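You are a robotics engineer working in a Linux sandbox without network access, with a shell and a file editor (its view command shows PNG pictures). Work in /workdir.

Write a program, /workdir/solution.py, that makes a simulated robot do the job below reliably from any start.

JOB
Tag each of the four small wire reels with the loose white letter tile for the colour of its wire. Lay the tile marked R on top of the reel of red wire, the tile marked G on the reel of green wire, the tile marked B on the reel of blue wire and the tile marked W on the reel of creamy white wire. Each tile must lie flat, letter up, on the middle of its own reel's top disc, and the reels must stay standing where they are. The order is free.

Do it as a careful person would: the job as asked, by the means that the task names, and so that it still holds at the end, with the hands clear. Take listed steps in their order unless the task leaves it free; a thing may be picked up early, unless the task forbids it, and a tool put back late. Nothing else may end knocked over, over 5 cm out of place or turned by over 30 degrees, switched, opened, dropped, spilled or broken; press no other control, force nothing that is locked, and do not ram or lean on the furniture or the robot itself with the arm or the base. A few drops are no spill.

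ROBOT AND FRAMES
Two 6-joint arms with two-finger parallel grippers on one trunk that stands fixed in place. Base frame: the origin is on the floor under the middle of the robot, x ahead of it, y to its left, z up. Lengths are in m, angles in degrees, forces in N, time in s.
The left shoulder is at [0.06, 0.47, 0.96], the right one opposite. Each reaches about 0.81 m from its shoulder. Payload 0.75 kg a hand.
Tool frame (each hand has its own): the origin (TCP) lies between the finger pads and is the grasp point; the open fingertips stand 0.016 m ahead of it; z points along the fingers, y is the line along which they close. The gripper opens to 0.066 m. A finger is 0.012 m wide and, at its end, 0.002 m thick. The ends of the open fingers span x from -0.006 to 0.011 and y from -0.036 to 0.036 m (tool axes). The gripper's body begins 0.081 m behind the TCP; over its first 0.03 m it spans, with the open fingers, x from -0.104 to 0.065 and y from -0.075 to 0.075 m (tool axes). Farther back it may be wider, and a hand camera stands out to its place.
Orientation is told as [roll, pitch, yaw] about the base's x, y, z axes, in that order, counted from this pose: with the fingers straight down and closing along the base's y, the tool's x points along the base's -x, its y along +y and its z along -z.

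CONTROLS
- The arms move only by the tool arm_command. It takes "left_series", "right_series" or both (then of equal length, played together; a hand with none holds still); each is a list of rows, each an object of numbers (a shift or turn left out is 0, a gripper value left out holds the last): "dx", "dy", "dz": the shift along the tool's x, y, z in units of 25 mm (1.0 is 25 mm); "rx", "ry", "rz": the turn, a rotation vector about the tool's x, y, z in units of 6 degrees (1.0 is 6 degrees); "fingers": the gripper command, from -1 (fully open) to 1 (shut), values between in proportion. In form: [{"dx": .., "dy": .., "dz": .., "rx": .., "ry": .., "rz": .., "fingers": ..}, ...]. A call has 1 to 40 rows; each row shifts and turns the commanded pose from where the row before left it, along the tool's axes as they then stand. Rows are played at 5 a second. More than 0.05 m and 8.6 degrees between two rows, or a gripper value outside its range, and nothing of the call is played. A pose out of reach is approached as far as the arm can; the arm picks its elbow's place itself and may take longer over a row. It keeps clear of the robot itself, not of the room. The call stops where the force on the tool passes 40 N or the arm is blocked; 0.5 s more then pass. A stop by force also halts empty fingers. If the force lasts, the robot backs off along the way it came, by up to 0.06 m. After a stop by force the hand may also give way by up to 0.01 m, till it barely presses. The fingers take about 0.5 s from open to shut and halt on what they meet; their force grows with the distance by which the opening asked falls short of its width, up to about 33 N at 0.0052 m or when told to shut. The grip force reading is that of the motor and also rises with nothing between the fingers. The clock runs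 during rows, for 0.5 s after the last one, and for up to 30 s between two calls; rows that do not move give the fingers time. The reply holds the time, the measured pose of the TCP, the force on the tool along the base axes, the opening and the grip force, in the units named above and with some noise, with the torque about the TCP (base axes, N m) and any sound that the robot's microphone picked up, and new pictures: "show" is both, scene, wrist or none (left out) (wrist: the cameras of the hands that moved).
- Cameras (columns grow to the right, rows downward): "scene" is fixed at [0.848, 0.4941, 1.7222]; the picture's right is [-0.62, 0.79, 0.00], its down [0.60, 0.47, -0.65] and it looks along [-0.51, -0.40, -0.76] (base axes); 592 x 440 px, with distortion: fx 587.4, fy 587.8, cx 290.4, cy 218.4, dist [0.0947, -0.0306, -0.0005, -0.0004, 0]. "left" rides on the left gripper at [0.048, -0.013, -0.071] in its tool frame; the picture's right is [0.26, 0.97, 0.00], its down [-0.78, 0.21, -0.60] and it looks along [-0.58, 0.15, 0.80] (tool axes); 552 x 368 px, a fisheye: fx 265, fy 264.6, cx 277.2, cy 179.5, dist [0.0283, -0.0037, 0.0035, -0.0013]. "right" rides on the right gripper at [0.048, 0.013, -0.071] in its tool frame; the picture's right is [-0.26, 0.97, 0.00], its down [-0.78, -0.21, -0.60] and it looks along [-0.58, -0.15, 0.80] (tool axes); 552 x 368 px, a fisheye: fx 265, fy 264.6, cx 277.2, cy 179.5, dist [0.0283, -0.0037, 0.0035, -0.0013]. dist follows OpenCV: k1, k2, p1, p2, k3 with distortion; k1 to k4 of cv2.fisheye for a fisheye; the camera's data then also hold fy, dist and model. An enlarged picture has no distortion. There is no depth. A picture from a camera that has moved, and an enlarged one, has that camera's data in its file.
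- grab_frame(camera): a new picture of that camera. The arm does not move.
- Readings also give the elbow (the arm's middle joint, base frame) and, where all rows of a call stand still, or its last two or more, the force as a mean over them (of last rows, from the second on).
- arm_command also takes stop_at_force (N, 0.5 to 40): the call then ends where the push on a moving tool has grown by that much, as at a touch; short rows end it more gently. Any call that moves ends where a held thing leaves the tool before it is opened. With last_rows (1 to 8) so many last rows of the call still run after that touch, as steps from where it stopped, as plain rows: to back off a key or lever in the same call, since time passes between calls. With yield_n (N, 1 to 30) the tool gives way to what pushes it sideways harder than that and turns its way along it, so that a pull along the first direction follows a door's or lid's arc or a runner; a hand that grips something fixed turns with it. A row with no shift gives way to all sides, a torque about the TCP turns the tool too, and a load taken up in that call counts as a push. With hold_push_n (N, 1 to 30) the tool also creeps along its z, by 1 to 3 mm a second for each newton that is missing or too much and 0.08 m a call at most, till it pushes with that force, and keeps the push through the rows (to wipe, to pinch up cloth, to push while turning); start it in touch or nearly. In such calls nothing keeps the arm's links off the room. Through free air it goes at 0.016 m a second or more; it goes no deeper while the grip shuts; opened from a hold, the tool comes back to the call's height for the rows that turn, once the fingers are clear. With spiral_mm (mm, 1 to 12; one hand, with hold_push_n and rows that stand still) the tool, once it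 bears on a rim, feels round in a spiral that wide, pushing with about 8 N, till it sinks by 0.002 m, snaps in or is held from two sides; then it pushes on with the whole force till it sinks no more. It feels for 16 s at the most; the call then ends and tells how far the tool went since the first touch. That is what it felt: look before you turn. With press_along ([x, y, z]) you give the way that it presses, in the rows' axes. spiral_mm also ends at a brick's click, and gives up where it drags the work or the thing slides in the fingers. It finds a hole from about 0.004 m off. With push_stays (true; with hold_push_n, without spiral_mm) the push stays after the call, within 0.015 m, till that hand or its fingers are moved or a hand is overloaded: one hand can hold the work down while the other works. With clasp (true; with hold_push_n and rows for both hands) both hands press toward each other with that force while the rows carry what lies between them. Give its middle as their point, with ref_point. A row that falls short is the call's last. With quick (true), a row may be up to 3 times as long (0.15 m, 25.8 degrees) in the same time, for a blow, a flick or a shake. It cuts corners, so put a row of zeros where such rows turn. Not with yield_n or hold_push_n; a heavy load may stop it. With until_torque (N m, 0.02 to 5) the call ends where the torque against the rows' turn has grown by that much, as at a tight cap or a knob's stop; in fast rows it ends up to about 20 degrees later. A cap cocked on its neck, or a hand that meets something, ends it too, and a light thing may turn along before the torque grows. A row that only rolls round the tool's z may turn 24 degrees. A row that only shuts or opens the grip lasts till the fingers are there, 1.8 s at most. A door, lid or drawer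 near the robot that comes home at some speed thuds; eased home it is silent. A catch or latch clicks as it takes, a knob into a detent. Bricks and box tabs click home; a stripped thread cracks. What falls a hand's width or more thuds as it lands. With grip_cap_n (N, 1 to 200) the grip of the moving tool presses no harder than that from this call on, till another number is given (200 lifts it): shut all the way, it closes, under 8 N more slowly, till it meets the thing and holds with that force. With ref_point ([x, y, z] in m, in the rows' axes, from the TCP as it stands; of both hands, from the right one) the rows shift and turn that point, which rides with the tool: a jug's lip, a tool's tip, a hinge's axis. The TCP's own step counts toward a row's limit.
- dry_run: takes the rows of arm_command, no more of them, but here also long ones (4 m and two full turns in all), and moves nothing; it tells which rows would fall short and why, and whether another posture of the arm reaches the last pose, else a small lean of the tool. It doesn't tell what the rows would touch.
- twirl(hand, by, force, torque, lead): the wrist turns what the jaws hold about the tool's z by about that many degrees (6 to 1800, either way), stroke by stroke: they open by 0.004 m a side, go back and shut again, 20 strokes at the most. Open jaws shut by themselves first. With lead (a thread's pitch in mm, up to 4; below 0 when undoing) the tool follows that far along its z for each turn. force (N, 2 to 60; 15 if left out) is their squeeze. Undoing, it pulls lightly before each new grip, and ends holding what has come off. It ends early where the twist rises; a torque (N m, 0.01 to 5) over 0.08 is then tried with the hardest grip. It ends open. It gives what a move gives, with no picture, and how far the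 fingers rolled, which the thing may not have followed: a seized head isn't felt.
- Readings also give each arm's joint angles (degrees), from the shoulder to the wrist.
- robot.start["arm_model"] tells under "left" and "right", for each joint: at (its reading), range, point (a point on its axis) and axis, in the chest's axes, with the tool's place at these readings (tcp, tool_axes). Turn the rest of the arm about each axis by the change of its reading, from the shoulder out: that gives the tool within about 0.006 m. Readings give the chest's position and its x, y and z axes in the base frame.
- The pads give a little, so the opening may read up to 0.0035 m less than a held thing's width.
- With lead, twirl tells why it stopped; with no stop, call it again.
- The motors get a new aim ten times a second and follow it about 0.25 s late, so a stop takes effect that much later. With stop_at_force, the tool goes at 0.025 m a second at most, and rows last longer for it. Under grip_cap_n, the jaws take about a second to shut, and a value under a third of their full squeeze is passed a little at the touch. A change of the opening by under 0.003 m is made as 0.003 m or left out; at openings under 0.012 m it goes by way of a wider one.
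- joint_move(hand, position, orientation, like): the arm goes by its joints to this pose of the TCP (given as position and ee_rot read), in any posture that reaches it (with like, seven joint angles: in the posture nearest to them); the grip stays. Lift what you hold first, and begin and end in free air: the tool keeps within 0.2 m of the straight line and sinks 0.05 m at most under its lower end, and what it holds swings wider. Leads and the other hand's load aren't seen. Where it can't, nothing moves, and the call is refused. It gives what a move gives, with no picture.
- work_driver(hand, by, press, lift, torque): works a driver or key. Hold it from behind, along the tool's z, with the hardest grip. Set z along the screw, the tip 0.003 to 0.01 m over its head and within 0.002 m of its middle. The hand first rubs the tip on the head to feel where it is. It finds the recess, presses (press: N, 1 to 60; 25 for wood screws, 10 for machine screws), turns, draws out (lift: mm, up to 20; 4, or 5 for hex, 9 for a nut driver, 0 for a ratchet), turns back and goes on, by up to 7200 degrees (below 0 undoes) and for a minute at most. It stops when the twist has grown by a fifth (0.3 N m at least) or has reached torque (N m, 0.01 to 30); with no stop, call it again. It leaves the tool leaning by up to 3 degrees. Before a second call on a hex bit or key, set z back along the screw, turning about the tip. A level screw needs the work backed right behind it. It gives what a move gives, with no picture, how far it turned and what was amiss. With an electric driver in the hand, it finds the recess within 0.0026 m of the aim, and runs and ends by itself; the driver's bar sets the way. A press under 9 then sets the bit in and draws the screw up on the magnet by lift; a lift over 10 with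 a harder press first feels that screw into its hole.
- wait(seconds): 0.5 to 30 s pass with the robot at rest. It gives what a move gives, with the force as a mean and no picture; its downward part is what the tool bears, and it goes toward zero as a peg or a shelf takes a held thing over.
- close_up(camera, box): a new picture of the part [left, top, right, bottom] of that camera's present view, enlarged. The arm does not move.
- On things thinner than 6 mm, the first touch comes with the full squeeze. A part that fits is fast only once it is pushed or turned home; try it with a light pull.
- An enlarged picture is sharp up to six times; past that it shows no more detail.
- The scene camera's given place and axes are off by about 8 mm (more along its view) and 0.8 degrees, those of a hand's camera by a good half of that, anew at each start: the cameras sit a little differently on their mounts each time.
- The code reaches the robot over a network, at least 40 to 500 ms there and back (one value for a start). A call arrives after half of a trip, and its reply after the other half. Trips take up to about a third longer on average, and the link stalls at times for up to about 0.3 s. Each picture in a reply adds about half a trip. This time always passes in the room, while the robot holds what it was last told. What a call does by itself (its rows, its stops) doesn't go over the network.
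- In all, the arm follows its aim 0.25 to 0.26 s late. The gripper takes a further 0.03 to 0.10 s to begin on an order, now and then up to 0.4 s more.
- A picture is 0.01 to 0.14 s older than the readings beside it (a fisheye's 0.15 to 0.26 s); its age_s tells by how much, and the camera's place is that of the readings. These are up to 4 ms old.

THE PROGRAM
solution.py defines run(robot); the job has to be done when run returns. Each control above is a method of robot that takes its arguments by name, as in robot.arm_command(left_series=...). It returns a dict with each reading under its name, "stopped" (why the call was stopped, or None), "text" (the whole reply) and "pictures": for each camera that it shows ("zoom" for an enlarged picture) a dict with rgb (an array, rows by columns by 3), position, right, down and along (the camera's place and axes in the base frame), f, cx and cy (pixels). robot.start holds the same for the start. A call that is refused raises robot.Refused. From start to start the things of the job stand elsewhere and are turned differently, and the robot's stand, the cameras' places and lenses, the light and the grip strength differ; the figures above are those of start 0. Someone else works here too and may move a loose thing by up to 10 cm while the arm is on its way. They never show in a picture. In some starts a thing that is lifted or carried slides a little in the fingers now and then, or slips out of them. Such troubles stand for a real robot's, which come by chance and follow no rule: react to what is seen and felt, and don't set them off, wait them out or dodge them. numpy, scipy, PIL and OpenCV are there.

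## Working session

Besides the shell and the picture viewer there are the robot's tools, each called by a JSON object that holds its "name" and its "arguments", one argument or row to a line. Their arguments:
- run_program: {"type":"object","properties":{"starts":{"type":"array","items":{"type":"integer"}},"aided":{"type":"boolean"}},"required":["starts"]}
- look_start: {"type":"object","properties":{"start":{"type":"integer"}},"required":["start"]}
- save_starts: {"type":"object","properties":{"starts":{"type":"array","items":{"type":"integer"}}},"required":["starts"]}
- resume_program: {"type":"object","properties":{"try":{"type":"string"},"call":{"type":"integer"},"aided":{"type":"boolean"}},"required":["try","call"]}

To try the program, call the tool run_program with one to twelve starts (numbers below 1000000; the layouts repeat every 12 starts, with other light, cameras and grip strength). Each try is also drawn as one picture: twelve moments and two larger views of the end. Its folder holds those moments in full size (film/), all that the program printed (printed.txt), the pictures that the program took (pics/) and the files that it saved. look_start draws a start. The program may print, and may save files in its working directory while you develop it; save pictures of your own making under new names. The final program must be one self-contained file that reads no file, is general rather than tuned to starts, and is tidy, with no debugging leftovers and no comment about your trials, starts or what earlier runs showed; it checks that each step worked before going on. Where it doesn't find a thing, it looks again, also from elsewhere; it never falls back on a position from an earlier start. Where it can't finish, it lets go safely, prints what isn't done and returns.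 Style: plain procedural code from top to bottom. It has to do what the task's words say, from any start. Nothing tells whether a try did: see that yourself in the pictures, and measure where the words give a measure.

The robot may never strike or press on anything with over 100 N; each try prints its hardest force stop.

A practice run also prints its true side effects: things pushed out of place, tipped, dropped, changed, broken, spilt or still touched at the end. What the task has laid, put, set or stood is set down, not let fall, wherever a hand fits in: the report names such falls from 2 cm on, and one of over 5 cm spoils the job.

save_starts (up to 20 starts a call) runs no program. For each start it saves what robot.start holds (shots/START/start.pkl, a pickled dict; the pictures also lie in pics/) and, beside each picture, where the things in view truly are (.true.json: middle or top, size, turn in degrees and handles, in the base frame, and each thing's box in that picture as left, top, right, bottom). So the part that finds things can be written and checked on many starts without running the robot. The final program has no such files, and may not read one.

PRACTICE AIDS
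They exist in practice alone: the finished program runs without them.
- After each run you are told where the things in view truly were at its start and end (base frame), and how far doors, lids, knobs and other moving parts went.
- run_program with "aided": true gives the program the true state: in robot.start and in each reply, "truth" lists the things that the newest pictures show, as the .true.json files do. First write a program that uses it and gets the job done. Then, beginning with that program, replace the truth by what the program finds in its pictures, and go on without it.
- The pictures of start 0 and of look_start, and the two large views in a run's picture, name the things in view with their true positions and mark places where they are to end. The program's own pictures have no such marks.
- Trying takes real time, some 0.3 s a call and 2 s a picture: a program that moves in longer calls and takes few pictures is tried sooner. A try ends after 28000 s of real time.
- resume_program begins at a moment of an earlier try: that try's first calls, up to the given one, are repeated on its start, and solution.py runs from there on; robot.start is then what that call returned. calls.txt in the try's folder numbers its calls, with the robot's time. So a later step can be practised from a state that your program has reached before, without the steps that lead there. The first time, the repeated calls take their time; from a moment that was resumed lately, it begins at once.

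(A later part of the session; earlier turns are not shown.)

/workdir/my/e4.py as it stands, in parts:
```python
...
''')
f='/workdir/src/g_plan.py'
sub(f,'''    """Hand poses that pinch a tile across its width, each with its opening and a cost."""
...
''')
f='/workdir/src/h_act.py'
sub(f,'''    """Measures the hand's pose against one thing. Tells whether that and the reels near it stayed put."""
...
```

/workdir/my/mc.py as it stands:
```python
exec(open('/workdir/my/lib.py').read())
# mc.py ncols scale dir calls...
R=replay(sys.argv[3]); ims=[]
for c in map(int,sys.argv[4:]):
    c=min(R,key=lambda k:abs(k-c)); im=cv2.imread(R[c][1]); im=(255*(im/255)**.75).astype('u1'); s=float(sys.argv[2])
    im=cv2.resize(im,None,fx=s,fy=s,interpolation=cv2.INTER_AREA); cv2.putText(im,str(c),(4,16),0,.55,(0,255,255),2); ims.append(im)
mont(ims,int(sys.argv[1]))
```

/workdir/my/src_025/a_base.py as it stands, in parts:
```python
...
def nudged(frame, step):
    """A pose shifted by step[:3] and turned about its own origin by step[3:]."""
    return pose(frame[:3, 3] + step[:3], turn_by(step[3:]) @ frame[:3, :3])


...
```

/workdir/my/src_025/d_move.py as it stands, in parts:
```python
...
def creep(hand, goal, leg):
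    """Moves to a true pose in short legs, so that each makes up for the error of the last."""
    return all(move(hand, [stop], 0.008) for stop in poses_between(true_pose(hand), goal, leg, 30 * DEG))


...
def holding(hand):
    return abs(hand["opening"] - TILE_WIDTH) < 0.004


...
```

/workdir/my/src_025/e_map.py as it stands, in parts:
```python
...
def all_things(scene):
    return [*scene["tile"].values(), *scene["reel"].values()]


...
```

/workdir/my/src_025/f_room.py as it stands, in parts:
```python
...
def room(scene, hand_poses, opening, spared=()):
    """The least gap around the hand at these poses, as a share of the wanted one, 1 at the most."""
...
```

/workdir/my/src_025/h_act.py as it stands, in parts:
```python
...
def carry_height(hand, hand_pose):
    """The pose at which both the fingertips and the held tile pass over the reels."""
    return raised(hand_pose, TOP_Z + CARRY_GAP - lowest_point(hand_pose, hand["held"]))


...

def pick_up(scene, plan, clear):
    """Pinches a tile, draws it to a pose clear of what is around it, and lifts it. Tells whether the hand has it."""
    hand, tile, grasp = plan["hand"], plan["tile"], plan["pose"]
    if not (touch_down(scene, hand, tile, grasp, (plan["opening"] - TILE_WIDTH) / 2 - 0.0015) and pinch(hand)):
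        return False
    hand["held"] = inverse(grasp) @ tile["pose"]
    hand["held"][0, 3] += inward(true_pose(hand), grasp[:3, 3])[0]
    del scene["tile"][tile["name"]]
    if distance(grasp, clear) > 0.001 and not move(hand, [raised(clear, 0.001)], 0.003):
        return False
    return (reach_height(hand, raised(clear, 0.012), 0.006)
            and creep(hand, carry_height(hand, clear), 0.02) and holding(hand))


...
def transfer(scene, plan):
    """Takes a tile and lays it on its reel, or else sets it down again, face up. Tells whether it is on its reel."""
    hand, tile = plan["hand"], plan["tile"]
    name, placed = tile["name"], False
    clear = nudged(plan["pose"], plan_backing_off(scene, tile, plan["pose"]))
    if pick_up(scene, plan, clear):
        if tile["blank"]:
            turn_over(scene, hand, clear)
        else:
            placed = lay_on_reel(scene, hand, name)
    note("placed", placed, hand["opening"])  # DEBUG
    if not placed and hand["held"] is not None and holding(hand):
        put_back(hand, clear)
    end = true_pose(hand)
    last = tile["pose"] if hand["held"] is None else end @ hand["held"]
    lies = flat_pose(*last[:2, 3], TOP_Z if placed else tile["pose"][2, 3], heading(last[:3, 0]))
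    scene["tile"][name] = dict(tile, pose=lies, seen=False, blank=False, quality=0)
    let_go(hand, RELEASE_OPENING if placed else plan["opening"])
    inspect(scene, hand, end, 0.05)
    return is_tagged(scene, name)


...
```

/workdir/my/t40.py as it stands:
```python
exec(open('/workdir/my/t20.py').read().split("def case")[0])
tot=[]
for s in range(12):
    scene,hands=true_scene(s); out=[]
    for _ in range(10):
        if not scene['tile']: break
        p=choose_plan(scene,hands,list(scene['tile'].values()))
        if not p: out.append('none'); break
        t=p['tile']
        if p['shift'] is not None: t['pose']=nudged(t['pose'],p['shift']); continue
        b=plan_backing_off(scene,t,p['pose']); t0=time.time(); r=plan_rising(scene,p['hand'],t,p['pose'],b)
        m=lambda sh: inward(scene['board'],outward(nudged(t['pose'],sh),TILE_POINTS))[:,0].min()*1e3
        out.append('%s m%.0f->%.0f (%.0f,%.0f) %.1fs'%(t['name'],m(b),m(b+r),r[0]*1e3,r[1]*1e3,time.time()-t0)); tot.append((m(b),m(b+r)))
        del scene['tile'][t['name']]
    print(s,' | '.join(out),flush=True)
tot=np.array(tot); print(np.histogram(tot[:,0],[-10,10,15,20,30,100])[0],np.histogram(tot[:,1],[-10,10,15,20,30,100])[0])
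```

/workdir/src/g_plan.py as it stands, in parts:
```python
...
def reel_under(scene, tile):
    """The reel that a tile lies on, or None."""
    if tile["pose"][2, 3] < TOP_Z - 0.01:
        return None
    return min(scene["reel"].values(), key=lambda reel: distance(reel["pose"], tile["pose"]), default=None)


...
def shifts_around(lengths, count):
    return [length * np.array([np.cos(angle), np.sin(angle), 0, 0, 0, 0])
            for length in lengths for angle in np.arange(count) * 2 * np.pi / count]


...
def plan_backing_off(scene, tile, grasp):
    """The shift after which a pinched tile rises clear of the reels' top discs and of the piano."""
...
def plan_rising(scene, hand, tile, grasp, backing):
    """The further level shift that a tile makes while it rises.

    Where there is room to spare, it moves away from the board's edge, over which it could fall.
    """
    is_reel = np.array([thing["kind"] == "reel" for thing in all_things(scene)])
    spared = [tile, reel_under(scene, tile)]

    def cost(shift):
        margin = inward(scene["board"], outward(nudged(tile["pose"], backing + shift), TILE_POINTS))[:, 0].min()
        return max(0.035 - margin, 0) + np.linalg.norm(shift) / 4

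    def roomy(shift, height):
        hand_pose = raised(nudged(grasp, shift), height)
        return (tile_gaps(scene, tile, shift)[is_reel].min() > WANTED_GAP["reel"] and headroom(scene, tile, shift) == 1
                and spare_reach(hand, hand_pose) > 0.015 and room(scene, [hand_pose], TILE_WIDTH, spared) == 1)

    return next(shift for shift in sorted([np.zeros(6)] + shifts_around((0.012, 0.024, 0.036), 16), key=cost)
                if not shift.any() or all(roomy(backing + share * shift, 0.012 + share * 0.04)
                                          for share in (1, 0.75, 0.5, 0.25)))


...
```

```bash
cd /workdir; python3 - <<'E'
p='src/g_plan.py'; s=open(p).read()
s=s.replace('''    Where there is room to spare, it moves away from the board's edge, over which it could fall.
    """
    is_reel = np.array([thing["kind"] == "reel" for thing in all_things(scene)])
    spared = [tile, reel_under(scene, tile)]
''','''    Where there is room to spare, it moves away from the board's edge, over which it could fall.
    """
    is_reel = np.array([thing["kind"] == "reel" for thing in all_things(scene)])
    shifts = [np.zeros(6)] + ([] if reel_under(scene, tile) else shifts_around((0.012, 0.024, 0.036), 16))
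''')
s=s.replace('room(scene, [hand_pose], TILE_WIDTH, spared) == 1)','room(scene, [hand_pose], TILE_WIDTH, [tile]) == 1)')
s=s.replace('''    return next(shift for shift in sorted([np.zeros(6)] + shifts_around((0.012, 0.024, 0.036), 16), key=cost)
                if not shift.any() or all(roomy(backing + share * shift, 0.012 + share * 0.04)
                                          for share in (1, 0.75, 0.5, 0.25)))
''','''    return next(shift for shift in sorted(shifts, key=cost) if not shift.any()
                or all(roomy(backing + share * shift, 0.012 + share * 0.04) for share in (1, 0.75, 0.5, 0.25)))
''')
open(p,'w').write(s)
p='src/h_act.py'; s=open(p).read()
s=s.replace('''def pick_up(scene, plan, clear):
    """Pinches a tile, draws it to a pose clear of what is around it, and lifts it. Tells whether the hand has it."""''','''def pick_up(scene, plan, clear, rising):
    """Pinches a tile, draws it to a pose clear of what is around it, and lifts it with a further level shift.

    Tells whether the hand has it.
    """''')
s=s.replace('and creep(hand, carry_height(hand, clear), 0.02) and holding(hand))','and creep(hand, carry_height(hand, nudged(clear, rising)), 0.02) and holding(hand))')
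s=s.replace('''    clear = nudged(plan["pose"], plan_backing_off(scene, tile, plan["pose"]))
    if pick_up(scene, plan, clear):''','''    backing = plan_backing_off(scene, tile, plan["pose"])
    clear = nudged(plan["pose"], backing)
    if pick_up(scene, plan, clear, plan_rising(scene, hand, tile, plan["pose"], backing)):''')
open(p,'w').write(s)
E
diff -r src my/src_025; python3 my/t40.py | tail -3; my/build.sh my/dbg.py; my/summ.sh runs/025_start1{54,55,56,57,58,59,60,61,63,64,65} | grep -v ' plan ' | cut -c1-200
```

```text
diff -r src/g_plan.py my/src_025/g_plan.py
181,201d180
< def plan_rising(scene, hand, tile, grasp, backing):
<     """The further level shift that a tile makes while it rises.
< 
<     Where there is room to spare, it moves away from the board's edge, over which it could fall.
<     """
<     is_reel = np.array([thing["kind"] == "reel" for thing in all_things(scene)])
<     shifts = [np.zeros(6)] + ([] if reel_under(scene, tile) else shifts_around((0.012, 0.024, 0.036), 16))
< 
<     def cost(shift):
<         margin = inward(scene["board"], outward(nudged(tile["pose"], backing + shift), TILE_POINTS))[:, 0].min()
<         return max(0.035 - margin, 0) + np.linalg.norm(shift) / 4
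< 
<     def roomy(shift, height):
<         hand_pose = raised(nudged(grasp, shift), height)
<         return (tile_gaps(scene, tile, shift)[is_reel].min() > WANTED_GAP["reel"] and headroom(scene, tile, shift) == 1
<                 and spare_reach(hand, hand_pose) > 0.015 and room(scene, [hand_pose], TILE_WIDTH, [tile]) == 1)
< 
<     return next(shift for shift in sorted(shifts, key=cost) if not shift.any()
<                 or all(roomy(backing + share * shift, 0.012 + share * 0.04) for share in (1, 0.75, 0.5, 0.25)))
< 
< 
diff -r src/h_act.py my/src_025/h_act.py
194,198c194,195
< def pick_up(scene, plan, clear, rising):
<     """Pinches a tile, draws it to a pose clear of what is around it, and lifts it with a further level shift.
< 
<     Tells whether the hand has it.
<     """
---
> def pick_up(scene, plan, clear):
>     """Pinches a tile, draws it to a pose clear of what is around it, and lifts it. Tells whether the hand has it."""
208c205
<             and creep(hand, carry_height(hand, nudged(clear, rising)), 0.02) and holding(hand))
---
>             and creep(hand, carry_height(hand, clear), 0.02) and holding(hand))
283,285c280,281
<     backing = plan_backing_off(scene, tile, plan["pose"])
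<     clear = nudged(plan["pose"], backing)
<     if pick_up(scene, plan, clear, plan_rising(scene, hand, tile, plan["pose"], backing)):
---
>     clear = nudged(plan["pose"], plan_backing_off(scene, tile, plan["pose"]))
>     if pick_up(scene, plan, clear):
10 B m9->42 (33,-14) 0.0s | G m9->33 (24,0) 0.0s | W m56->56 (0,0) 0.0s | R m2->38 (36,0) 0.0s
11 G m9->31 (22,9) 0.0s | B m9->42 (33,-14) 0.0s | W m11->35 (24,0) 0.0s | R m45->45 (0,0) 0.0s
[24 10  4  4  6] [ 0  0  0  1 47]
built 1718 lines
== runs/025_start154
  ! #148 STOPPED stopped in row 2 (right hand): the held thing left the tool; the commanded pose is now the measured one | clock: 326.0 left_position: [0.2581, 0.3989, 0.9753] left_ee_rot: [-1.3, 1.0,
  ! #148 placed False 0
  ! #174 held 1 15 0 [-0.8, -0.0, -4.2, -0.0, 14.1, -0.3] 14.05
  ! #181 track rR:0.90/36/89 [0.3, 3.2, 0.2, -0.2, 0.1, 0.4]
== runs/025_start155
== runs/025_start156
== runs/025_start157
  ! #28 track tG:1.00/11/70 tB:1.00/35/96 rB:1.00/7/24 rG:0.99/31/67 [-0.6, -0.9, 0.7, 0.1, -0.3, 0.1]
  ! #76 track rG:0.93/22/58 tR:1.00/18/60 [5.4, -2.0, 3.9, 0.3, -1.7, -0.1]
  ! #106 held 1 0 0 [3.5, -4.1, 1.2, 0.1, -0.1, -0.1] 0.3279
  ! #113 track rW:0.29/2/45 [-2.2, -2.1, -3.3, -0.5, 0.8, -0.1]
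  ! #114 placed False 0.0311
  ! #161 track rW:0.38/4/45 [-3.7, -1.3, 5.0, -0.2, 0.5, -0.0]
  ! #293 track rR:1.00/8/37 [0.4, -0.5, -0.6, 0.1, -0.4, -0.0]
  ! #295 track rR:1.00/8/37 [0.0, 0.1, 0.2, 0.1, -0.3, -0.0]
== runs/025_start158
== runs/025_start159
== runs/025_start160
  ! #46 track rW:1.00/5/32 [-4.0, -1.0, -2.1, 0.0, 0.6, -0.0]
  ! #48 track rW:1.00/4/31 [-0.3, 0.2, -0.2, 0.1, 0.0, 0.0]
  ! #92 track tR:1.00/35/96 rG:0.04/0/50 rR:0.80/18/64 [-0.4, 1.3, 0.4, -0.6, -0.3, 0.2]
  ! #92 placed False 0.0435
== runs/025_start161
  ! #33 track tB:1.00/35/96 tG:1.00/18/45 rG:0.00/0/0 rB:0.53/5/53 [-0.2, 0.5, -0.1, -0.0, -0.0, 0.0]
  ! #74 track tR:0.73/33/96 tG:0.58/0/12 rR:1.00/0/6 rG:0.00/0/8 [3.7, 0.2, -0.3, 0.1, 2.0, 0.1]
  ! #74 down -0.0015 [3.8, 1.6, 0.8, 0.1, 1.9, 0.3] [-4.0, -2.5, 15.0]
  ! #76 track tR:0.60/25/96 tG:0.50/0/14 rR:1.00/0/5 rG:0.00/0/6 [0.5, 0.4, 0.3, 0.0, 0.6, 0.0]
  ! #76 placed False 0.0443
  ! #95 track tW:0.99/34/96 tB:1.00/17/37 rW:0.93/12/46 rB:0.53/5/51 [0.3, 0.3, -0.2, 0.0, 0.0, 0.0]
  ! #183 held 0.8358 0 0 [0.2, -0.1, -0.1, 0.0, -0.2, 0.2] 0.6208
  ! #185 held 0.7941 0 0 [-0.1, 0.0, 0.0, 0.0, 0.1, -0.0] 0.3544
== runs/025_start163
  ! #83 track rW:1.00/22/56 [-5.0, -1.7, -2.6, 0.4, -0.7, 0.0]
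  ! #133 track tG:1.00/7/54 tB:0.00/0/0 rB:1.00/12/30 rG:1.00/17/54 [-0.1, -0.4, -0.1, -0.3, -0.1, 0.1]
  ! #135 track tG:1.00/10/48 tB:0.00/0/0 rB:1.00/7/24 rG:1.00/11/39 [-0.2, -0.7, 0.3, 0.1, -0.1, 0.1]
== runs/025_start164
  ! #231 held 0.8987 0 0 [0.3, 1.2, 0.7, -1.2, 0.7, -0.1] 1.504
== runs/025_start165
  ! #140 STOPPED stopped in row 2 (right hand): the held thing left the tool; the commanded pose is now the measured one | clock: 296.7 left_position: [0.2609, 0.3979, 0.9826] left_ee_rot: [-2.2, -0.2
  ! #140 placed False 0.0165
  ! #175 held 0.8611 0 0 [-0.0, 0.0, 0.0, 0.1, -0.1, 0.0] 0.1314
  ! #177 held 0.875 0 0 [-0.0, 0.0, 0.0, 0.0, 0.0, -0.0] 0.2736
```

```bash
cd /workdir; awk '{n=substr($1,2)+0} (n>=104 && n<=125)||(n>=152&&n<=168)' runs/025_start157/log.txt | cut -c1-230; echo; awk '{n=substr($1,2)+0} (n>=58 && n<=84)' runs/025_start161/log.txt | cut -c1-230;  python3 my/mc.py 3 0.7 runs/025_start157 106 113 161; cp my/v.png my/v1.png; python3 my/mc.py 3 0.7 runs/025_start161 72 74 76; python3 -c "
import cv2,numpy as np
cv2.imwrite('my/v.png',np.vstack([cv2.imread('my/v1.png'),cv2.imread('my/v.png')]))"
```

```text
#106 held 1 0 0 [3.5, -4.1, 1.2, 0.1, -0.1, -0.1] 0.3279
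#106 look left rW:0.79/26 rB:0.67/14 [-14.7, 3.5, -1.0, 0.6, -0.4, 0.5] [1.1, 2.5, -1.5, -2.6, 1.1, 2.6]
#113 held 1 0 0 [-0.2, 0.0, 0.2, -0.1, -0.2, 0.1] 0.1419
#113 track rW:0.29/2/45 [-2.2, -2.1, -3.3, -0.5, 0.8, -0.1]
#114 held 1 0 0 [0.0, 0.0, -0.0, -0.0, -0.0, -0.0] 0.2837
#114 look left  [-10.0, 2.0, 1.3, 0.3, 1.8, 0.1] [1.1, 2.5, -1.5, -2.6, 1.1, 2.6]
#114 placed False 0.0311
#154 held 1 0 0 [1.1, -1.3, 1.0, 0.3, 0.2, -0.1] 0.4388
#154 look left rW:0.78/23 rB:0.68/15 [-14.8, 4.2, -1.0, 0.5, -0.3, 0.4] [0.8, 2.4, -1.3, -2.6, 0.8, 2.4]
#161 held 1 0 0 [-0.1, 0.0, 0.1, -0.1, -0.2, 0.1] 0.2647
#161 track rW:0.38/4/45 [-3.7, -1.3, 5.0, -0.2, 0.5, -0.0]
#162 held 1 0 0 [0.0, 0.0, 0.0, -0.1, -0.0, -0.0] 0.3012
#162 look left rW:0.88/10 [-19.7, 1.8, -1.2, 1.5, 0.2, 0.1] [0.5, 2.3, -1.0, -2.7, 0.5, 2.1]
#164 held 1 0 0 [-0.0, 0.0, 0.0, -0.0, 0.0, 0.0] 0.379
#164 track rW:0.93/19/54 [-1.6, -0.3, -0.3, 0.0, -0.7, 0.0]
#166 held 1 0 0 [0.0, 0.0, 0.0, 0.0, 0.1, 0.0] 0.2032
#166 track rW:0.98/20/55 [-0.7, -0.0, -0.3, 0.0, -0.5, 0.0]
#166 set [-1.0, 0.1, 5.9, -0.1, -0.4, -0.1] [-0.0042, -0.0, -0.0012]
#167 set down [0.2, -0.1, 3.3, 0.0, 0.1, -0.1] [-14.2, 4.2, 3.0]
#167 placed True 0.0311

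#59 look right rR:0.95/9 tG:1.00/18 tR:0.76/17 [1.4, 0.8, -1.7, -1.5, -0.5, 2.6] [0.4, 0.2, 0.2, -2.2, 0.7, -1.0]
#59 plan R right 0.2807 (6.094 -0.8909 30 0.044 None)
#62 track tR:0.75/17/96 tG:1.00/18/68 rR:0.91/28/70 rG:1.00/17/36 [1.9, 2.2, -0.0, 0.2, 0.2, -0.5]
#62 down 0.052 [0.9, 2.1, 52.8, 0.4, -0.1, -0.6] [0.5, 1.4, 5.6]
#64 track tR:0.76/17/96 tG:1.00/24/76 rR:0.94/16/36 rG:1.00/7/24 [0.0, 0.4, -0.4, 0.2, -0.2, -0.2]
#64 down 0.035 [-0.7, 1.3, 33.9, 0.3, -0.0, -0.2] [0.6, 2.9, 3.5]
#66 track tR:0.75/17/96 tG:1.00/3/38 rR:0.97/11/30 rG:1.00/0/7 [0.2, 0.2, -0.1, -0.0, 0.1, 0.1]
#66 down 0.02 [-0.9, -0.7, 19.0, -0.2, 0.3, 0.1] [-4.3, -6.2, 5.5]
#68 track tR:0.75/17/96 tG:1.00/2/30 rR:1.00/7/24 rG:0.00/0/1 [0.1, 0.4, 0.1, 0.1, -0.2, 0.0]
#68 down 0.01 [1.0, 1.2, 10.9, 0.3, -0.3, 0.1] [-5.3, -8.6, 6.2]
#70 track tR:0.77/35/96 tG:0.81/0/16 rR:1.00/3/18 rG:0.00/0/6 [-0.5, 0.0, -0.1, -0.2, 4.2, 0.2]
#70 down 0.004 [0.4, 0.8, 4.7, -0.2, 4.1, 0.4] [-7.1, -11.1, 6.3]
#72 track tR:0.79/35/96 tG:0.85/0/13 rR:0.00/0/0 rG:0.00/0/5 [-0.8, 0.7, 0.7, -0.1, 1.2, -0.3]
#72 down -0.0025 [0.2, 1.4, 1.2, 0.1, 1.4, -0.3] [-0.5, -1.0, 8.8]
#74 track tR:0.73/33/96 tG:0.58/0/12 rR:1.00/0/6 rG:0.00/0/8 [3.7, 0.2, -0.3, 0.1, 2.0, 0.1]
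#74 down -0.0015 [3.8, 1.6, 0.8, 0.1, 1.9, 0.3] [-4.0, -2.5, 15.0]
#76 track tR:0.60/25/96 tG:0.50/0/14 rR:1.00/0/5 rG:0.00/0/6 [0.5, 0.4, 0.3, 0.0, 0.6, 0.0]
#76 down -0.0015 [3.2, 0.9, 0.9, 0.3, -0.0, 0.1] [0.0, -0.2, 13.2]
#76 placed False 0.0443
```

View /workdir/my/v.png

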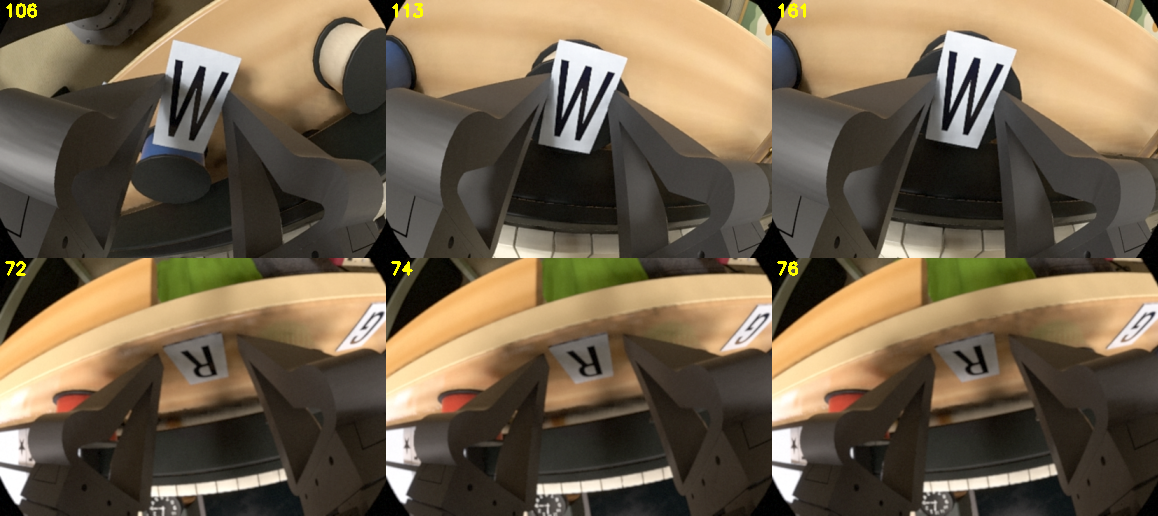

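```bash
cd /workdir; grep -E "MAP|plan" runs/025_start161/log.txt | cut -c1-230; awk '{n=substr($1,2)+0} (n>=76 && n<=84)||(n>=50&&n<=59)' runs/025_start161/log.txt | grep look | cut -c1-230; python3 my/mc.py 2 1.0 runs/025_start161 59 62 68 81
```

```text
#20 MAP tB(0.380,0.113,-1) tG(0.380,0.058,-1) tW(0.380,0.261,-29) tR(0.383,-0.071,-1) rW(0.441,0.350) rB(0.438,0.171) rG(0.430,0.002) rR(0.393,-0.161) edge 0.340 box -0.230
#22 plan B left 0.2779 (0.2779 -0.6052 6 0.044 None)
#56 MAP tG(0.380,0.059,-1) tR(0.383,-0.072,-1) tB(0.440,0.172,-0^) tW(0.380,0.262,-29) rR(0.393,-0.161) rW(0.441,0.350) rG(0.430,0.002) rB(0.438,0.172) edge 0.340 box -0.230
#59 plan R right 0.2807 (6.094 -0.8909 30 0.044 None)
#85 MAP tG(0.380,0.059,-1) tB(0.440,0.172,-0^) tW(0.380,0.262,-29) tR(0.383,-0.071,-1) rW(0.441,0.350) rB(0.438,0.172) rR(0.402,-0.191) rG(0.430,0.002) edge 0.340 box -0.230
#88 plan W left 0.6613 (0.6615 -29.25 6 0.044 None)
#121 MAP tG(0.380,0.059,-1) tB(0.440,0.172,-0^) tR(0.383,-0.071,-1) tW(0.441,0.351,1^) rB(0.438,0.172) rR(0.402,-0.191) rG(0.430,0.002) rW(0.441,0.351) edge 0.340 box -0.230
#123 plan G left 0.8144 (0.7988 -1.126 12 0.044 None)
#155 MAP tB(0.440,0.172,-0^) tR(0.383,-0.071,-1) tW(0.441,0.351,1^) tG(0.429,0.001,-14^) rR(0.402,-0.191) rW(0.441,0.351) rB(0.438,0.171) rG(0.428,-0.003) edge 0.340 box -0.230
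#158 plan R right 7.823 (7.815 -0.9197 30 0.044 None)
#191 MAP tB(0.440,0.172,-0^) tW(0.441,0.351,1^) tG(0.429,0.001,-14^) tR(0.403,-0.193,-45^) rW(0.441,0.351) rB(0.438,0.171) rG(0.428,-0.003) rR(0.402,-0.191) edge 0.340 box -0.230
#197 MAP tB(0.440,0.172,-0^) tW(0.441,0.351,1^) tG(0.429,0.001,-14^) tR(0.403,-0.193,-45^) rB(0.438,0.171) rR(0.402,-0.191) rW(0.441,0.351) rG(0.428,-0.003) edge 0.340 box -0.230
#56 look left rW:0.85/46 rG:0.89/40 rB:0.79/36 tB^:1.00/35 tW:1.00/35 tNone:1.00/17 [1.2, 3.2, -1.5, -2.3, 2.8, 4.0] [-0.5, -0.4, 0.2, 3.5, 0.9, 1.7]
#59 look right rR:0.95/9 tG:1.00/18 tR:0.76/17 [1.4, 0.8, -1.7, -1.5, -0.5, 2.6] [0.4, 0.2, 0.2, -2.2, 0.7, -1.0]
```

View /workdir/my/v.png

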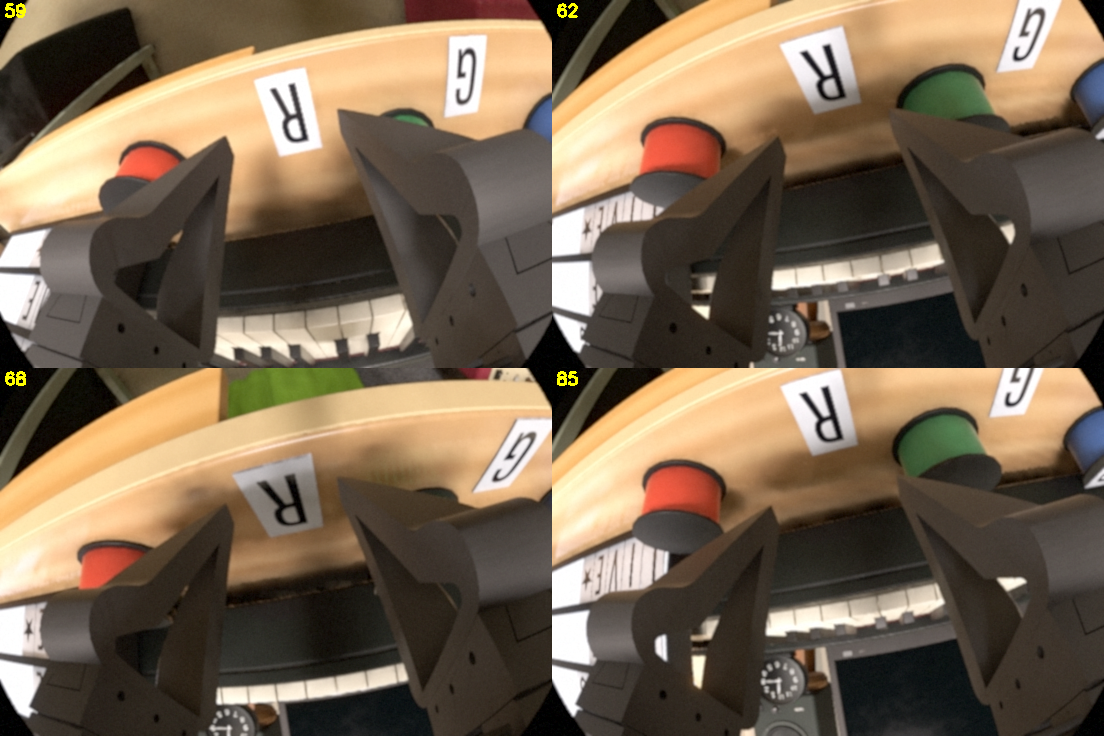

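{"name": "run_program", "arguments": {
  "starts": [162,137,121,166,167,168,169,170,171,172,173,174]
}}

```text
start 162: the program ran to its end; ended at 428 s after 221 calls; force stops 0; side effects: none; picture: runs/027_start162/film.png
truly, at the start (base frame, m): letter tile middle [0.33, -0.07, 0.721], turned -90.0 degrees; wire reel middle [0.346, -0.162, 0.741], turned -39.0 degrees; letter tile middle [0.325, 0.061, 0.721], turned -89.0 degrees; wire reel middle [0.346, 0.01, 0.741], turned 74.0 degrees; letter tile middle [0.325, 0.115, 0.721], turned -90.0 degrees; wire reel middle [0.374, 0.172, 0.741], turned 93.0 degrees; letter tile middle [0.345, 0.262, 0.721], turned 100.0 degrees; wire reel middle [0.363, 0.367, 0.741], turned 85.0 degrees; piano great c key middle [0.497, 0.303, 0.819], turned to -0.0 degrees (shut 0.0, open 3.0); piano great d key middle [0.499, 0.277, 0.819], turned to -0.0 degrees (shut 0.0, open 3.0); piano contra b key middle [0.496, 0.321, 0.819], turned to -0.0 degrees (shut 0.0, open 3.0); piano great e key middle [0.497, 0.251, 0.819], turned to -0.0 degrees (shut 0.0, open 3.0); piano contra a key middle [0.497, 0.347, 0.819], turned to -0.0 degrees (shut 0.0, open 3.0); piano great f key middle [0.496, 0.232, 0.819], turned to -0.0 degrees (shut 0.0, open 3.0); piano great c sharp key middle [0.533, 0.291, 0.827], turned to -0.0 degrees (shut 0.0, open 3.0); piano contra g key middle [0.497, 0.372, 0.819], turned to -0.0 degrees (shut 0.0, open 3.0)
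truly, at the end (base frame, m): letter tile middle [0.346, -0.164, 0.764], turned -90.0 degrees; wire reel middle [0.346, -0.162, 0.741], turned -39.0 degrees; letter tile middle [0.346, 0.01, 0.764], turned -90.0 degrees; wire reel middle [0.346, 0.009, 0.741], turned 73.0 degrees; letter tile middle [0.376, 0.172, 0.764], turned -89.0 degrees; wire reel middle [0.374, 0.172, 0.741], turned 93.0 degrees; letter tile middle [0.365, 0.367, 0.764], turned 100.0 degrees; wire reel middle [0.363, 0.367, 0.741], turned 85.0 degrees; letter tile middle [0.381, -0.354, 0.897], turned -90.0 degrees; letter tile middle [0.381, -0.387, 0.897], turned -90.0 degrees; letter tile middle [0.381, -0.32, 0.897], turned -90.0 degrees; letter tile middle [0.381, -0.287, 0.897], turned -90.0 degrees; letter tile middle [0.381, -0.253, 0.897], turned -90.0 degrees; letter tile middle [0.381, -0.354, 0.828], turned -90.0 degrees; letter tile middle [0.381, -0.32, 0.828], turned -90.0 degrees; light box middle [0.395, -0.383, 0.829], turned -90.0 degrees
truly, parts that move: piano great c key turns from 0 (shut) to 3 (open) degrees: -0 at the start, -0 to -0 on the way, -0 at the end; piano great d key turns from 0 (shut) to 3 (open) degrees: -0 at the start, -0 to -0 on the way, -0 at the end; piano contra b key turns from 0 (shut) to 3 (open) degrees: -0 at the start, -0 to -0 on the way, -0 at the end; piano great e key turns from 0 (shut) to 3 (open) degrees: -0 at the start, -0 to -0 on the way, -0 at the end; piano contra a key turns from 0 (shut) to 3 (open) degrees: -0 at the start, -0 to -0 on the way, -0 at the end; piano great f key turns from 0 (shut) to 3 (open) degrees: -0 at the start, -0 to -0 on the way, -0 at the end; piano great c sharp key turns from 0 (shut) to 3 (open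) degrees: -0 at the start, -0 to -0 on the way, -0 at the end; piano contra g key turns from 0 (shut) to 3 (open) degrees: -0 at the start, -0 to -0 on the way, -0 at the end
All four reels are tagged.

start 137: the program ran to its end; ended at 488 s after 239 calls; force stops 0; side effects: none; picture: runs/027_start137/film.png
truly, at the start (base frame, m): letter tile middle [0.38, -0.07, 0.721], turned -90.0 degrees; wire reel middle [0.391, -0.161, 0.741], turned 29.0 degrees; letter tile middle [0.375, 0.06, 0.721], turned -90.0 degrees; wire reel middle [0.426, 0.004, 0.741], turned 70.0 degrees; letter tile middle [0.375, 0.115, 0.721], turned -90.0 degrees; wire reel middle [0.432, 0.174, 0.741], turned 11.0 degrees; letter tile middle [0.373, 0.264, 0.721], turned -119.0 degrees; wire reel middle [0.433, 0.354, 0.741], turned 100.0 degrees; piano great e key middle [0.547, 0.251, 0.819], turned to -0.0 degrees (shut 0.0, open 3.0); piano great d key middle [0.549, 0.277, 0.819], turned to -0.0 degrees (shut 0.0, open 3.0); piano great c key middle [0.547, 0.303, 0.819], turned to -0.0 degrees (shut 0.0, open 3.0); piano great f key middle [0.546, 0.232, 0.819], turned to -0.0 degrees (shut 0.0, open 3.0); piano contra b key middle [0.546, 0.322, 0.819], turned to -0.0 degrees (shut 0.0, open 3.0); piano great g key middle [0.547, 0.207, 0.819], turned to -0.0 degrees (shut 0.0, open 3.0); piano contra a key middle [0.547, 0.347, 0.819], turned to -0.0 degrees (shut 0.0, open 3.0); piano great a key middle [0.547, 0.182, 0.819], turned to -0.0 degrees (shut 0.0, open 3.0)
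truly, at the end (base frame, m): letter tile middle [0.391, -0.16, 0.764], turned -90.0 degrees; wire reel middle [0.391, -0.161, 0.741], turned 29.0 degrees; letter tile middle [0.426, 0.003, 0.764], turned -105.0 degrees; wire reel middle [0.426, 0.004, 0.741], turned 70.0 degrees; letter tile middle [0.434, 0.176, 0.764], turned -90.0 degrees; wire reel middle [0.432, 0.174, 0.741], turned 11.0 degrees; letter tile middle [0.433, 0.356, 0.764], turned -88.0 degrees; wire reel middle [0.433, 0.354, 0.741], turned 100.0 degrees; letter tile middle [0.432, -0.353, 0.897], turned -90.0 degrees; letter tile middle [0.432, -0.387, 0.897], turned -90.0 degrees; letter tile middle [0.432, -0.32, 0.897], turned -90.0 degrees; letter tile middle [0.432, -0.353, 0.828], turned -90.0 degrees; light box power switch middle [0.449, -0.493, 0.943], turned to 7.0 degrees (shut -7.0, open 7.0); letter tile middle [0.432, -0.32, 0.828], turned -90.0 degrees; light box middle [0.445, -0.383, 0.829], turned -90.0 degrees; letter tile middle [0.432, -0.253, 0.828], turned -90.0 degrees
truly, parts that move: piano great e key turns from 0 (shut) to 3 (open) degrees: -0 at the start, -0 to -0 on the way, -0 at the end; piano great d key turns from 0 (shut) to 3 (open) degrees: -0 at the start, -0 to -0 on the way, -0 at the end; piano great c key turns from 0 (shut) to 3 (open) degrees: -0 at the start, -0 to -0 on the way, -0 at the end; piano great f key turns from 0 (shut) to 3 (open) degrees: -0 at the start, -0 to -0 on the way, -0 at the end; piano contra b key turns from 0 (shut) to 3 (open) degrees: -0 at the start, -0 to -0 on the way, -0 at the end; piano great g key turns from 0 (shut) to 3 (open) degrees: -0 at the start, -0 to -0 on the way, -0 at the end; piano contra a key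 turns from 0 (shut) to 3 (open) degrees: -0 at the start, -0 to -0 on the way, -0 at the end; piano great a key turns from 0 (shut) to 3 (open) degrees: -0 at the start, -0 to -0 on the way, -0 at the end
All four reels are tagged.

start 121: the program ran to its end; ended at 735 s after 360 calls; force stops 0; side effects: none; picture: runs/027_start121/film.png
truly, at the start (base frame, m): letter tile middle [0.33, -0.07, 0.721], turned -90.0 degrees; wire reel middle [0.332, -0.16, 0.741], turned 50.0 degrees; letter tile middle [0.325, 0.06, 0.721], turned -90.0 degrees; wire reel middle [0.368, -0.01, 0.741], turned -83.0 degrees; letter tile middle [0.307, 0.148, 0.721], turned -168.0 degrees; wire reel middle [0.378, 0.175, 0.741], turned -178.0 degrees; letter tile middle [0.32, 0.238, 0.721], turned 40.0 degrees; wire reel middle [0.378, 0.361, 0.741], turned -162.0 degrees; piano great c key middle [0.497, 0.303, 0.819], turned to -0.0 degrees (shut 0.0, open 3.0); piano contra b key middle [0.496, 0.321, 0.819], turned to -0.0 degrees (shut 0.0, open 3.0); piano great d key middle [0.499, 0.277, 0.819], turned to -0.0 degrees (shut 0.0, open 3.0); piano contra a key middle [0.497, 0.347, 0.819], turned to -0.0 degrees (shut 0.0, open 3.0); piano great e key middle [0.497, 0.251, 0.819], turned to -0.0 degrees (shut 0.0, open 3.0); piano great c sharp key middle [0.533, 0.291, 0.827], turned to -0.0 degrees (shut 0.0, open 3.0); piano great f key middle [0.496, 0.232, 0.819], turned to -0.0 degrees (shut 0.0, open 3.0); piano contra a sharp key middle [0.533, 0.332, 0.827], turned to -0.0 degrees (shut 0.0, open 3.0)
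truly, at the end (base frame, m): letter tile middle [0.326, -0.164, 0.764], turned -166.0 degrees; wire reel middle [0.327, -0.161, 0.741], turned 51.0 degrees; letter tile middle [0.338, -0.005, 0.764], turned -89.0 degrees; wire reel middle [0.339, -0.003, 0.741], turned -82.0 degrees; letter tile middle [0.378, 0.175, 0.764], turned -92.0 degrees; wire reel middle [0.378, 0.175, 0.741], turned -178.0 degrees; letter tile middle [0.379, 0.361, 0.764], turned 71.0 degrees; wire reel middle [0.378, 0.361, 0.741], turned -162.0 degrees; letter tile middle [0.381, -0.354, 0.897], turned -90.0 degrees; letter tile middle [0.381, -0.387, 0.897], turned -90.0 degrees; letter tile middle [0.381, -0.32, 0.897], turned -90.0 degrees; letter tile middle [0.381, -0.287, 0.897], turned -90.0 degrees; letter tile middle [0.381, -0.253, 0.897], turned -90.0 degrees; letter tile middle [0.381, -0.354, 0.828], turned -90.0 degrees; letter tile middle [0.381, -0.32, 0.828], turned -90.0 degrees; light box middle [0.395, -0.383, 0.829], turned -90.0 degrees
truly, parts that move: piano great c key turns from 0 (shut) to 3 (open) degrees: -0 at the start, -0 to -0 on the way, -0 at the end; piano contra b key turns from 0 (shut) to 3 (open) degrees: -0 at the start, -0 to -0 on the way, -0 at the end; piano great d key turns from 0 (shut) to 3 (open) degrees: -0 at the start, -0 to -0 on the way, -0 at the end; piano contra a key turns from 0 (shut) to 3 (open) degrees: -0 at the start, -0 to -0 on the way, -0 at the end; piano great e key turns from 0 (shut) to 3 (open) degrees: -0 at the start, -0 to -0 on the way, -0 at the end; piano great c sharp key turns from 0 (shut) to 3 (open) degrees: -0 at the start, -0 to -0 on the way, -0 at the end; piano great f key turns from 0 (shut)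 to 3 (open) degrees: -0 at the start, -0 to -0 on the way, -0 at the end; piano contra a sharp key turns from 0 (shut) to 3 (open) degrees: -0 at the start, -0 to -0 on the way, -0 at the end
All four reels are tagged.

start 166: the program ran to its end; ended at 497 s after 251 calls; force stops 0; side effects: none; picture: runs/027_start166/film.png
truly, at the start (base frame, m): letter tile middle [0.368, -0.126, 0.721], turned 90.0 degrees; wire reel middle [0.429, -0.221, 0.741], turned 6.0 degrees; letter tile middle [0.375, 0.01, 0.721], turned -90.0 degrees; wire reel middle [0.391, -0.062, 0.741], turned -58.0 degrees; letter tile middle [0.375, 0.065, 0.721], turned -90.0 degrees; wire reel middle [0.41, 0.12, 0.741], turned -90.0 degrees; letter tile middle [0.437, 0.223, 0.721], turned 68.0 degrees; wire reel middle [0.375, 0.314, 0.741], turned -63.0 degrees; piano great f key middle [0.546, 0.182, 0.819], turned to -0.0 degrees (shut 0.0, open 3.0); piano great e key middle [0.547, 0.201, 0.819], turned to -0.0 degrees (shut 0.0, open 3.0); piano great g key middle [0.547, 0.157, 0.819], turned to -0.0 degrees (shut 0.0, open 3.0); piano great d key middle [0.549, 0.227, 0.819], turned to -0.0 degrees (shut 0.0, open 3.0); piano great a key middle [0.547, 0.132, 0.819], turned to -0.0 degrees (shut 0.0, open 3.0); piano great c key middle [0.547, 0.253, 0.819], turned to -0.0 degrees (shut 0.0, open 3.0); letter tile middle [0.431, -0.303, 0.828], turned -90.0 degrees; piano contra b key middle [0.546, 0.271, 0.819], turned to -0.0 degrees (shut 0.0, open 3.0)
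truly, at the end (base frame, m): letter tile middle [0.429, -0.223, 0.764], turned 90.0 degrees; wire reel middle [0.429, -0.221, 0.741], turned 6.0 degrees; letter tile middle [0.391, -0.063, 0.764], turned -119.0 degrees; wire reel middle [0.391, -0.062, 0.741], turned -58.0 degrees; letter tile middle [0.412, 0.119, 0.764], turned -90.0 degrees; wire reel middle [0.41, 0.12, 0.741], turned -90.0 degrees; letter tile middle [0.375, 0.315, 0.764], turned 83.0 degrees; wire reel middle [0.375, 0.314, 0.741], turned -63.0 degrees; letter tile middle [0.431, -0.37, 0.897], turned -90.0 degrees; letter tile middle [0.431, -0.337, 0.897], turned -90.0 degrees; letter tile middle [0.431, -0.404, 0.897], turned -90.0 degrees; letter tile middle [0.431, -0.303, 0.897], turned -90.0 degrees; letter tile middle [0.431, -0.437, 0.897], turned -90.0 degrees; letter tile middle [0.431, -0.37, 0.828], turned -90.0 degrees; letter tile middle [0.431, -0.337, 0.828], turned -90.0 degrees; letter tile middle [0.431, -0.404, 0.828], turned -90.0 degrees
truly, parts that move: piano great f key turns from 0 (shut) to 3 (open) degrees: -0 at the start, -0 to -0 on the way, -0 at the end; piano great e key turns from 0 (shut) to 3 (open) degrees: -0 at the start, -0 to -0 on the way, -0 at the end; piano great g key turns from 0 (shut) to 3 (open) degrees: -0 at the start, -0 to -0 on the way, -0 at the end; piano great d key turns from 0 (shut) to 3 (open) degrees: -0 at the start, -0 to -0 on the way, -0 at the end; piano great a key turns from 0 (shut) to 3 (open) degrees: -0 at the start, -0 to -0 on the way, -0 at the end; piano great c key turns from 0 (shut) to 3 (open) degrees: -0 at the start, -0 to -0 on the way, -0 at the end; piano contra b key turns from 0 (shut) to 3 (open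) degrees: -0 at the start, -0 to -0 on the way, -0 at the end; piano middle f key turns from 0 (shut) to 3 (open) degrees: -0 at the start, -0 to -0 on the way, -0 at the end
All four reels are tagged.

start 167: the program ran to its end; ended at 473 s after 231 calls; force stops 0; side effects: none; picture: runs/027_start167/film.png
truly, at the start (base frame, m): letter tile middle [0.418, -0.119, 0.721], turned -102.0 degrees; wire reel middle [0.368, -0.246, 0.741], turned -100.0 degrees; letter tile middle [0.375, 0.01, 0.721], turned -90.0 degrees; wire reel middle [0.427, -0.045, 0.741], turned 80.0 degrees; letter tile middle [0.375, 0.065, 0.721], turned -90.0 degrees; wire reel middle [0.41, 0.12, 0.741], turned -90.0 degrees; letter tile middle [0.392, 0.218, 0.721], turned -168.0 degrees; wire reel middle [0.389, 0.317, 0.741], turned 2.0 degrees; letter tile middle [0.431, -0.303, 0.897], turned -90.0 degrees; piano contra b key middle [0.546, 0.271, 0.819], turned to -0.0 degrees (shut 0.0, open 3.0); piano great c key middle [0.547, 0.253, 0.819], turned to -0.0 degrees (shut 0.0, open 3.0); piano great d key middle [0.549, 0.227, 0.819], turned to -0.0 degrees (shut 0.0, open 3.0); piano contra a key middle [0.547, 0.297, 0.819], turned to -0.0 degrees (shut 0.0, open 3.0); piano great e key middle [0.547, 0.201, 0.819], turned to -0.0 degrees (shut 0.0, open 3.0); piano contra g key middle [0.547, 0.322, 0.819], turned to -0.0 degrees (shut 0.0, open 3.0); piano great f key middle [0.546, 0.182, 0.819], turned to -0.0 degrees (shut 0.0, open 3.0)
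truly, at the end (base frame, m): letter tile middle [0.369, -0.245, 0.764], turned -57.0 degrees; wire reel middle [0.368, -0.246, 0.741], turned -100.0 degrees; letter tile middle [0.428, -0.044, 0.764], turned -90.0 degrees; wire reel middle [0.427, -0.045, 0.741], turned 80.0 degrees; letter tile middle [0.41, 0.121, 0.764], turned -90.0 degrees; wire reel middle [0.41, 0.12, 0.741], turned -90.0 degrees; letter tile middle [0.39, 0.316, 0.764], turned -138.0 degrees; wire reel middle [0.389, 0.317, 0.741], turned 2.0 degrees; letter tile middle [0.431, -0.37, 0.897], turned -90.0 degrees; letter tile middle [0.431, -0.337, 0.897], turned -90.0 degrees; letter tile middle [0.431, -0.404, 0.897], turned -90.0 degrees; letter tile middle [0.431, -0.303, 0.897], turned -90.0 degrees; letter tile middle [0.431, -0.437, 0.897], turned -90.0 degrees; letter tile middle [0.431, -0.37, 0.828], turned -90.0 degrees; letter tile middle [0.431, -0.337, 0.828], turned -90.0 degrees; letter tile middle [0.431, -0.404, 0.828], turned -90.0 degrees
truly, parts that move: piano contra b key turns from 0 (shut) to 3 (open) degrees: -0 at the start, -0 to -0 on the way, -0 at the end; piano great c key turns from 0 (shut) to 3 (open) degrees: -0 at the start, -0 to -0 on the way, -0 at the end; piano great d key turns from 0 (shut) to 3 (open) degrees: -0 at the start, -0 to -0 on the way, -0 at the end; piano contra a key turns from 0 (shut) to 3 (open) degrees: -0 at the start, -0 to -0 on the way, -0 at the end; piano great e key turns from 0 (shut) to 3 (open) degrees: -0 at the start, -0 to -0 on the way, -0 at the end; piano contra g key turns from 0 (shut) to 3 (open) degrees: -0 at the start, -0 to -0 on the way, -0 at the end; piano great f key turns from 0 (shut) to 3 (open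) degrees: -0 at the start, -0 to -0 on the way, -0 at the end; piano middle e key turns from 0 (shut) to 3 (open) degrees: -0 at the start, -0 to -0 on the way, -0 at the end
All four reels are tagged.

start 168: the program ran to its end; ended at 603 s after 257 calls; force stops 0; side effects: none; picture: runs/027_start168/film.png
truly, at the start (base frame, m): letter tile middle [0.38, -0.12, 0.721], turned -90.0 degrees; wire reel middle [0.38, -0.204, 0.741], turned 177.0 degrees; letter tile middle [0.375, 0.01, 0.721], turned -90.0 degrees; wire reel middle [0.392, -0.047, 0.741], turned -167.0 degrees; letter tile middle [0.375, 0.065, 0.721], turned -90.0 degrees; wire reel middle [0.41, 0.12, 0.741], turned -90.0 degrees; letter tile middle [0.389, 0.184, 0.721], turned 134.0 degrees; wire reel middle [0.375, 0.281, 0.741], turned -98.0 degrees; piano great e key middle [0.547, 0.201, 0.819], turned to -0.0 degrees (shut 0.0, open 3.0); piano great d key middle [0.549, 0.227, 0.819], turned to -0.0 degrees (shut 0.0, open 3.0); piano great f key middle [0.546, 0.182, 0.819], turned to -0.0 degrees (shut 0.0, open 3.0); piano great c key middle [0.547, 0.253, 0.819], turned to -0.0 degrees (shut 0.0, open 3.0); piano contra b key middle [0.546, 0.271, 0.819], turned to -0.0 degrees (shut 0.0, open 3.0); piano great g key middle [0.547, 0.157, 0.819], turned to -0.0 degrees (shut 0.0, open 3.0); piano contra a key middle [0.547, 0.297, 0.819], turned to -0.0 degrees (shut 0.0, open 3.0); piano great a key middle [0.547, 0.132, 0.819], turned to -0.0 degrees (shut 0.0, open 3.0)
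truly, at the end (base frame, m): letter tile middle [0.381, -0.205, 0.764], turned -89.0 degrees; wire reel middle [0.38, -0.204, 0.741], turned 177.0 degrees; letter tile middle [0.392, -0.047, 0.764], turned -119.0 degrees; wire reel middle [0.392, -0.047, 0.741], turned -167.0 degrees; letter tile middle [0.413, 0.12, 0.764], turned -89.0 degrees; wire reel middle [0.41, 0.12, 0.741], turned -90.0 degrees; letter tile middle [0.376, 0.281, 0.764], turned 119.0 degrees; wire reel middle [0.375, 0.281, 0.741], turned -98.0 degrees; letter tile middle [0.431, -0.37, 0.897], turned -90.0 degrees; letter tile middle [0.431, -0.337, 0.897], turned -90.0 degrees; letter tile middle [0.431, -0.404, 0.897], turned -90.0 degrees; letter tile middle [0.431, -0.303, 0.897], turned -90.0 degrees; letter tile middle [0.431, -0.437, 0.897], turned -90.0 degrees; letter tile middle [0.431, -0.37, 0.828], turned -90.0 degrees; letter tile middle [0.431, -0.337, 0.828], turned -90.0 degrees; letter tile middle [0.431, -0.404, 0.828], turned -90.0 degrees
truly, parts that move: piano great e key turns from 0 (shut) to 3 (open) degrees: -0 at the start, -0 to -0 on the way, -0 at the end; piano great d key turns from 0 (shut) to 3 (open) degrees: -0 at the start, -0 to -0 on the way, -0 at the end; piano great f key turns from 0 (shut) to 3 (open) degrees: -0 at the start, -0 to -0 on the way, -0 at the end; piano great c key turns from 0 (shut) to 3 (open) degrees: -0 at the start, -0 to -0 on the way, -0 at the end; piano contra b key turns from 0 (shut) to 3 (open) degrees: -0 at the start, -0 to -0 on the way, -0 at the end; piano great g key turns from 0 (shut) to 3 (open) degrees: -0 at the start, -0 to -0 on the way, -0 at the end; piano contra a key turns from 0 (shut) to 3 (open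) degrees: -0 at the start, -0 to -0 on the way, -0 at the end; piano great a key turns from 0 (shut) to 3 (open) degrees: -0 at the start, -0 to -0 on the way, -0 at the end
All four reels are tagged.

start 169: the program ran to its end; ended at 440 s after 207 calls; force stops 0; side effects: none; picture: runs/027_start169/film.png
truly, at the start (base frame, m): letter tile middle [0.33, -0.07, 0.721], turned -90.0 degrees; wire reel middle [0.332, -0.16, 0.741], turned 50.0 degrees; letter tile middle [0.325, 0.06, 0.721], turned -90.0 degrees; wire reel middle [0.368, -0.01, 0.741], turned -83.0 degrees; letter tile middle [0.307, 0.148, 0.721], turned -168.0 degrees; wire reel middle [0.378, 0.175, 0.741], turned -178.0 degrees; letter tile middle [0.32, 0.238, 0.721], turned 40.0 degrees; wire reel middle [0.378, 0.361, 0.741], turned -162.0 degrees; piano great d key middle [0.499, 0.277, 0.819], turned to -0.0 degrees (shut 0.0, open 3.0); piano great c key middle [0.497, 0.303, 0.819], turned to -0.0 degrees (shut 0.0, open 3.0); piano great e key middle [0.497, 0.251, 0.819], turned to -0.0 degrees (shut 0.0, open 3.0); piano contra b key middle [0.496, 0.321, 0.819], turned to -0.0 degrees (shut 0.0, open 3.0); piano great f key middle [0.496, 0.232, 0.819], turned to -0.0 degrees (shut 0.0, open 3.0); piano contra a key middle [0.497, 0.347, 0.819], turned to -0.0 degrees (shut 0.0, open 3.0); piano great c sharp key middle [0.533, 0.291, 0.827], turned to -0.0 degrees (shut 0.0, open 3.0); piano great d sharp key middle [0.533, 0.263, 0.827], turned to -0.0 degrees (shut 0.0, open 3.0)
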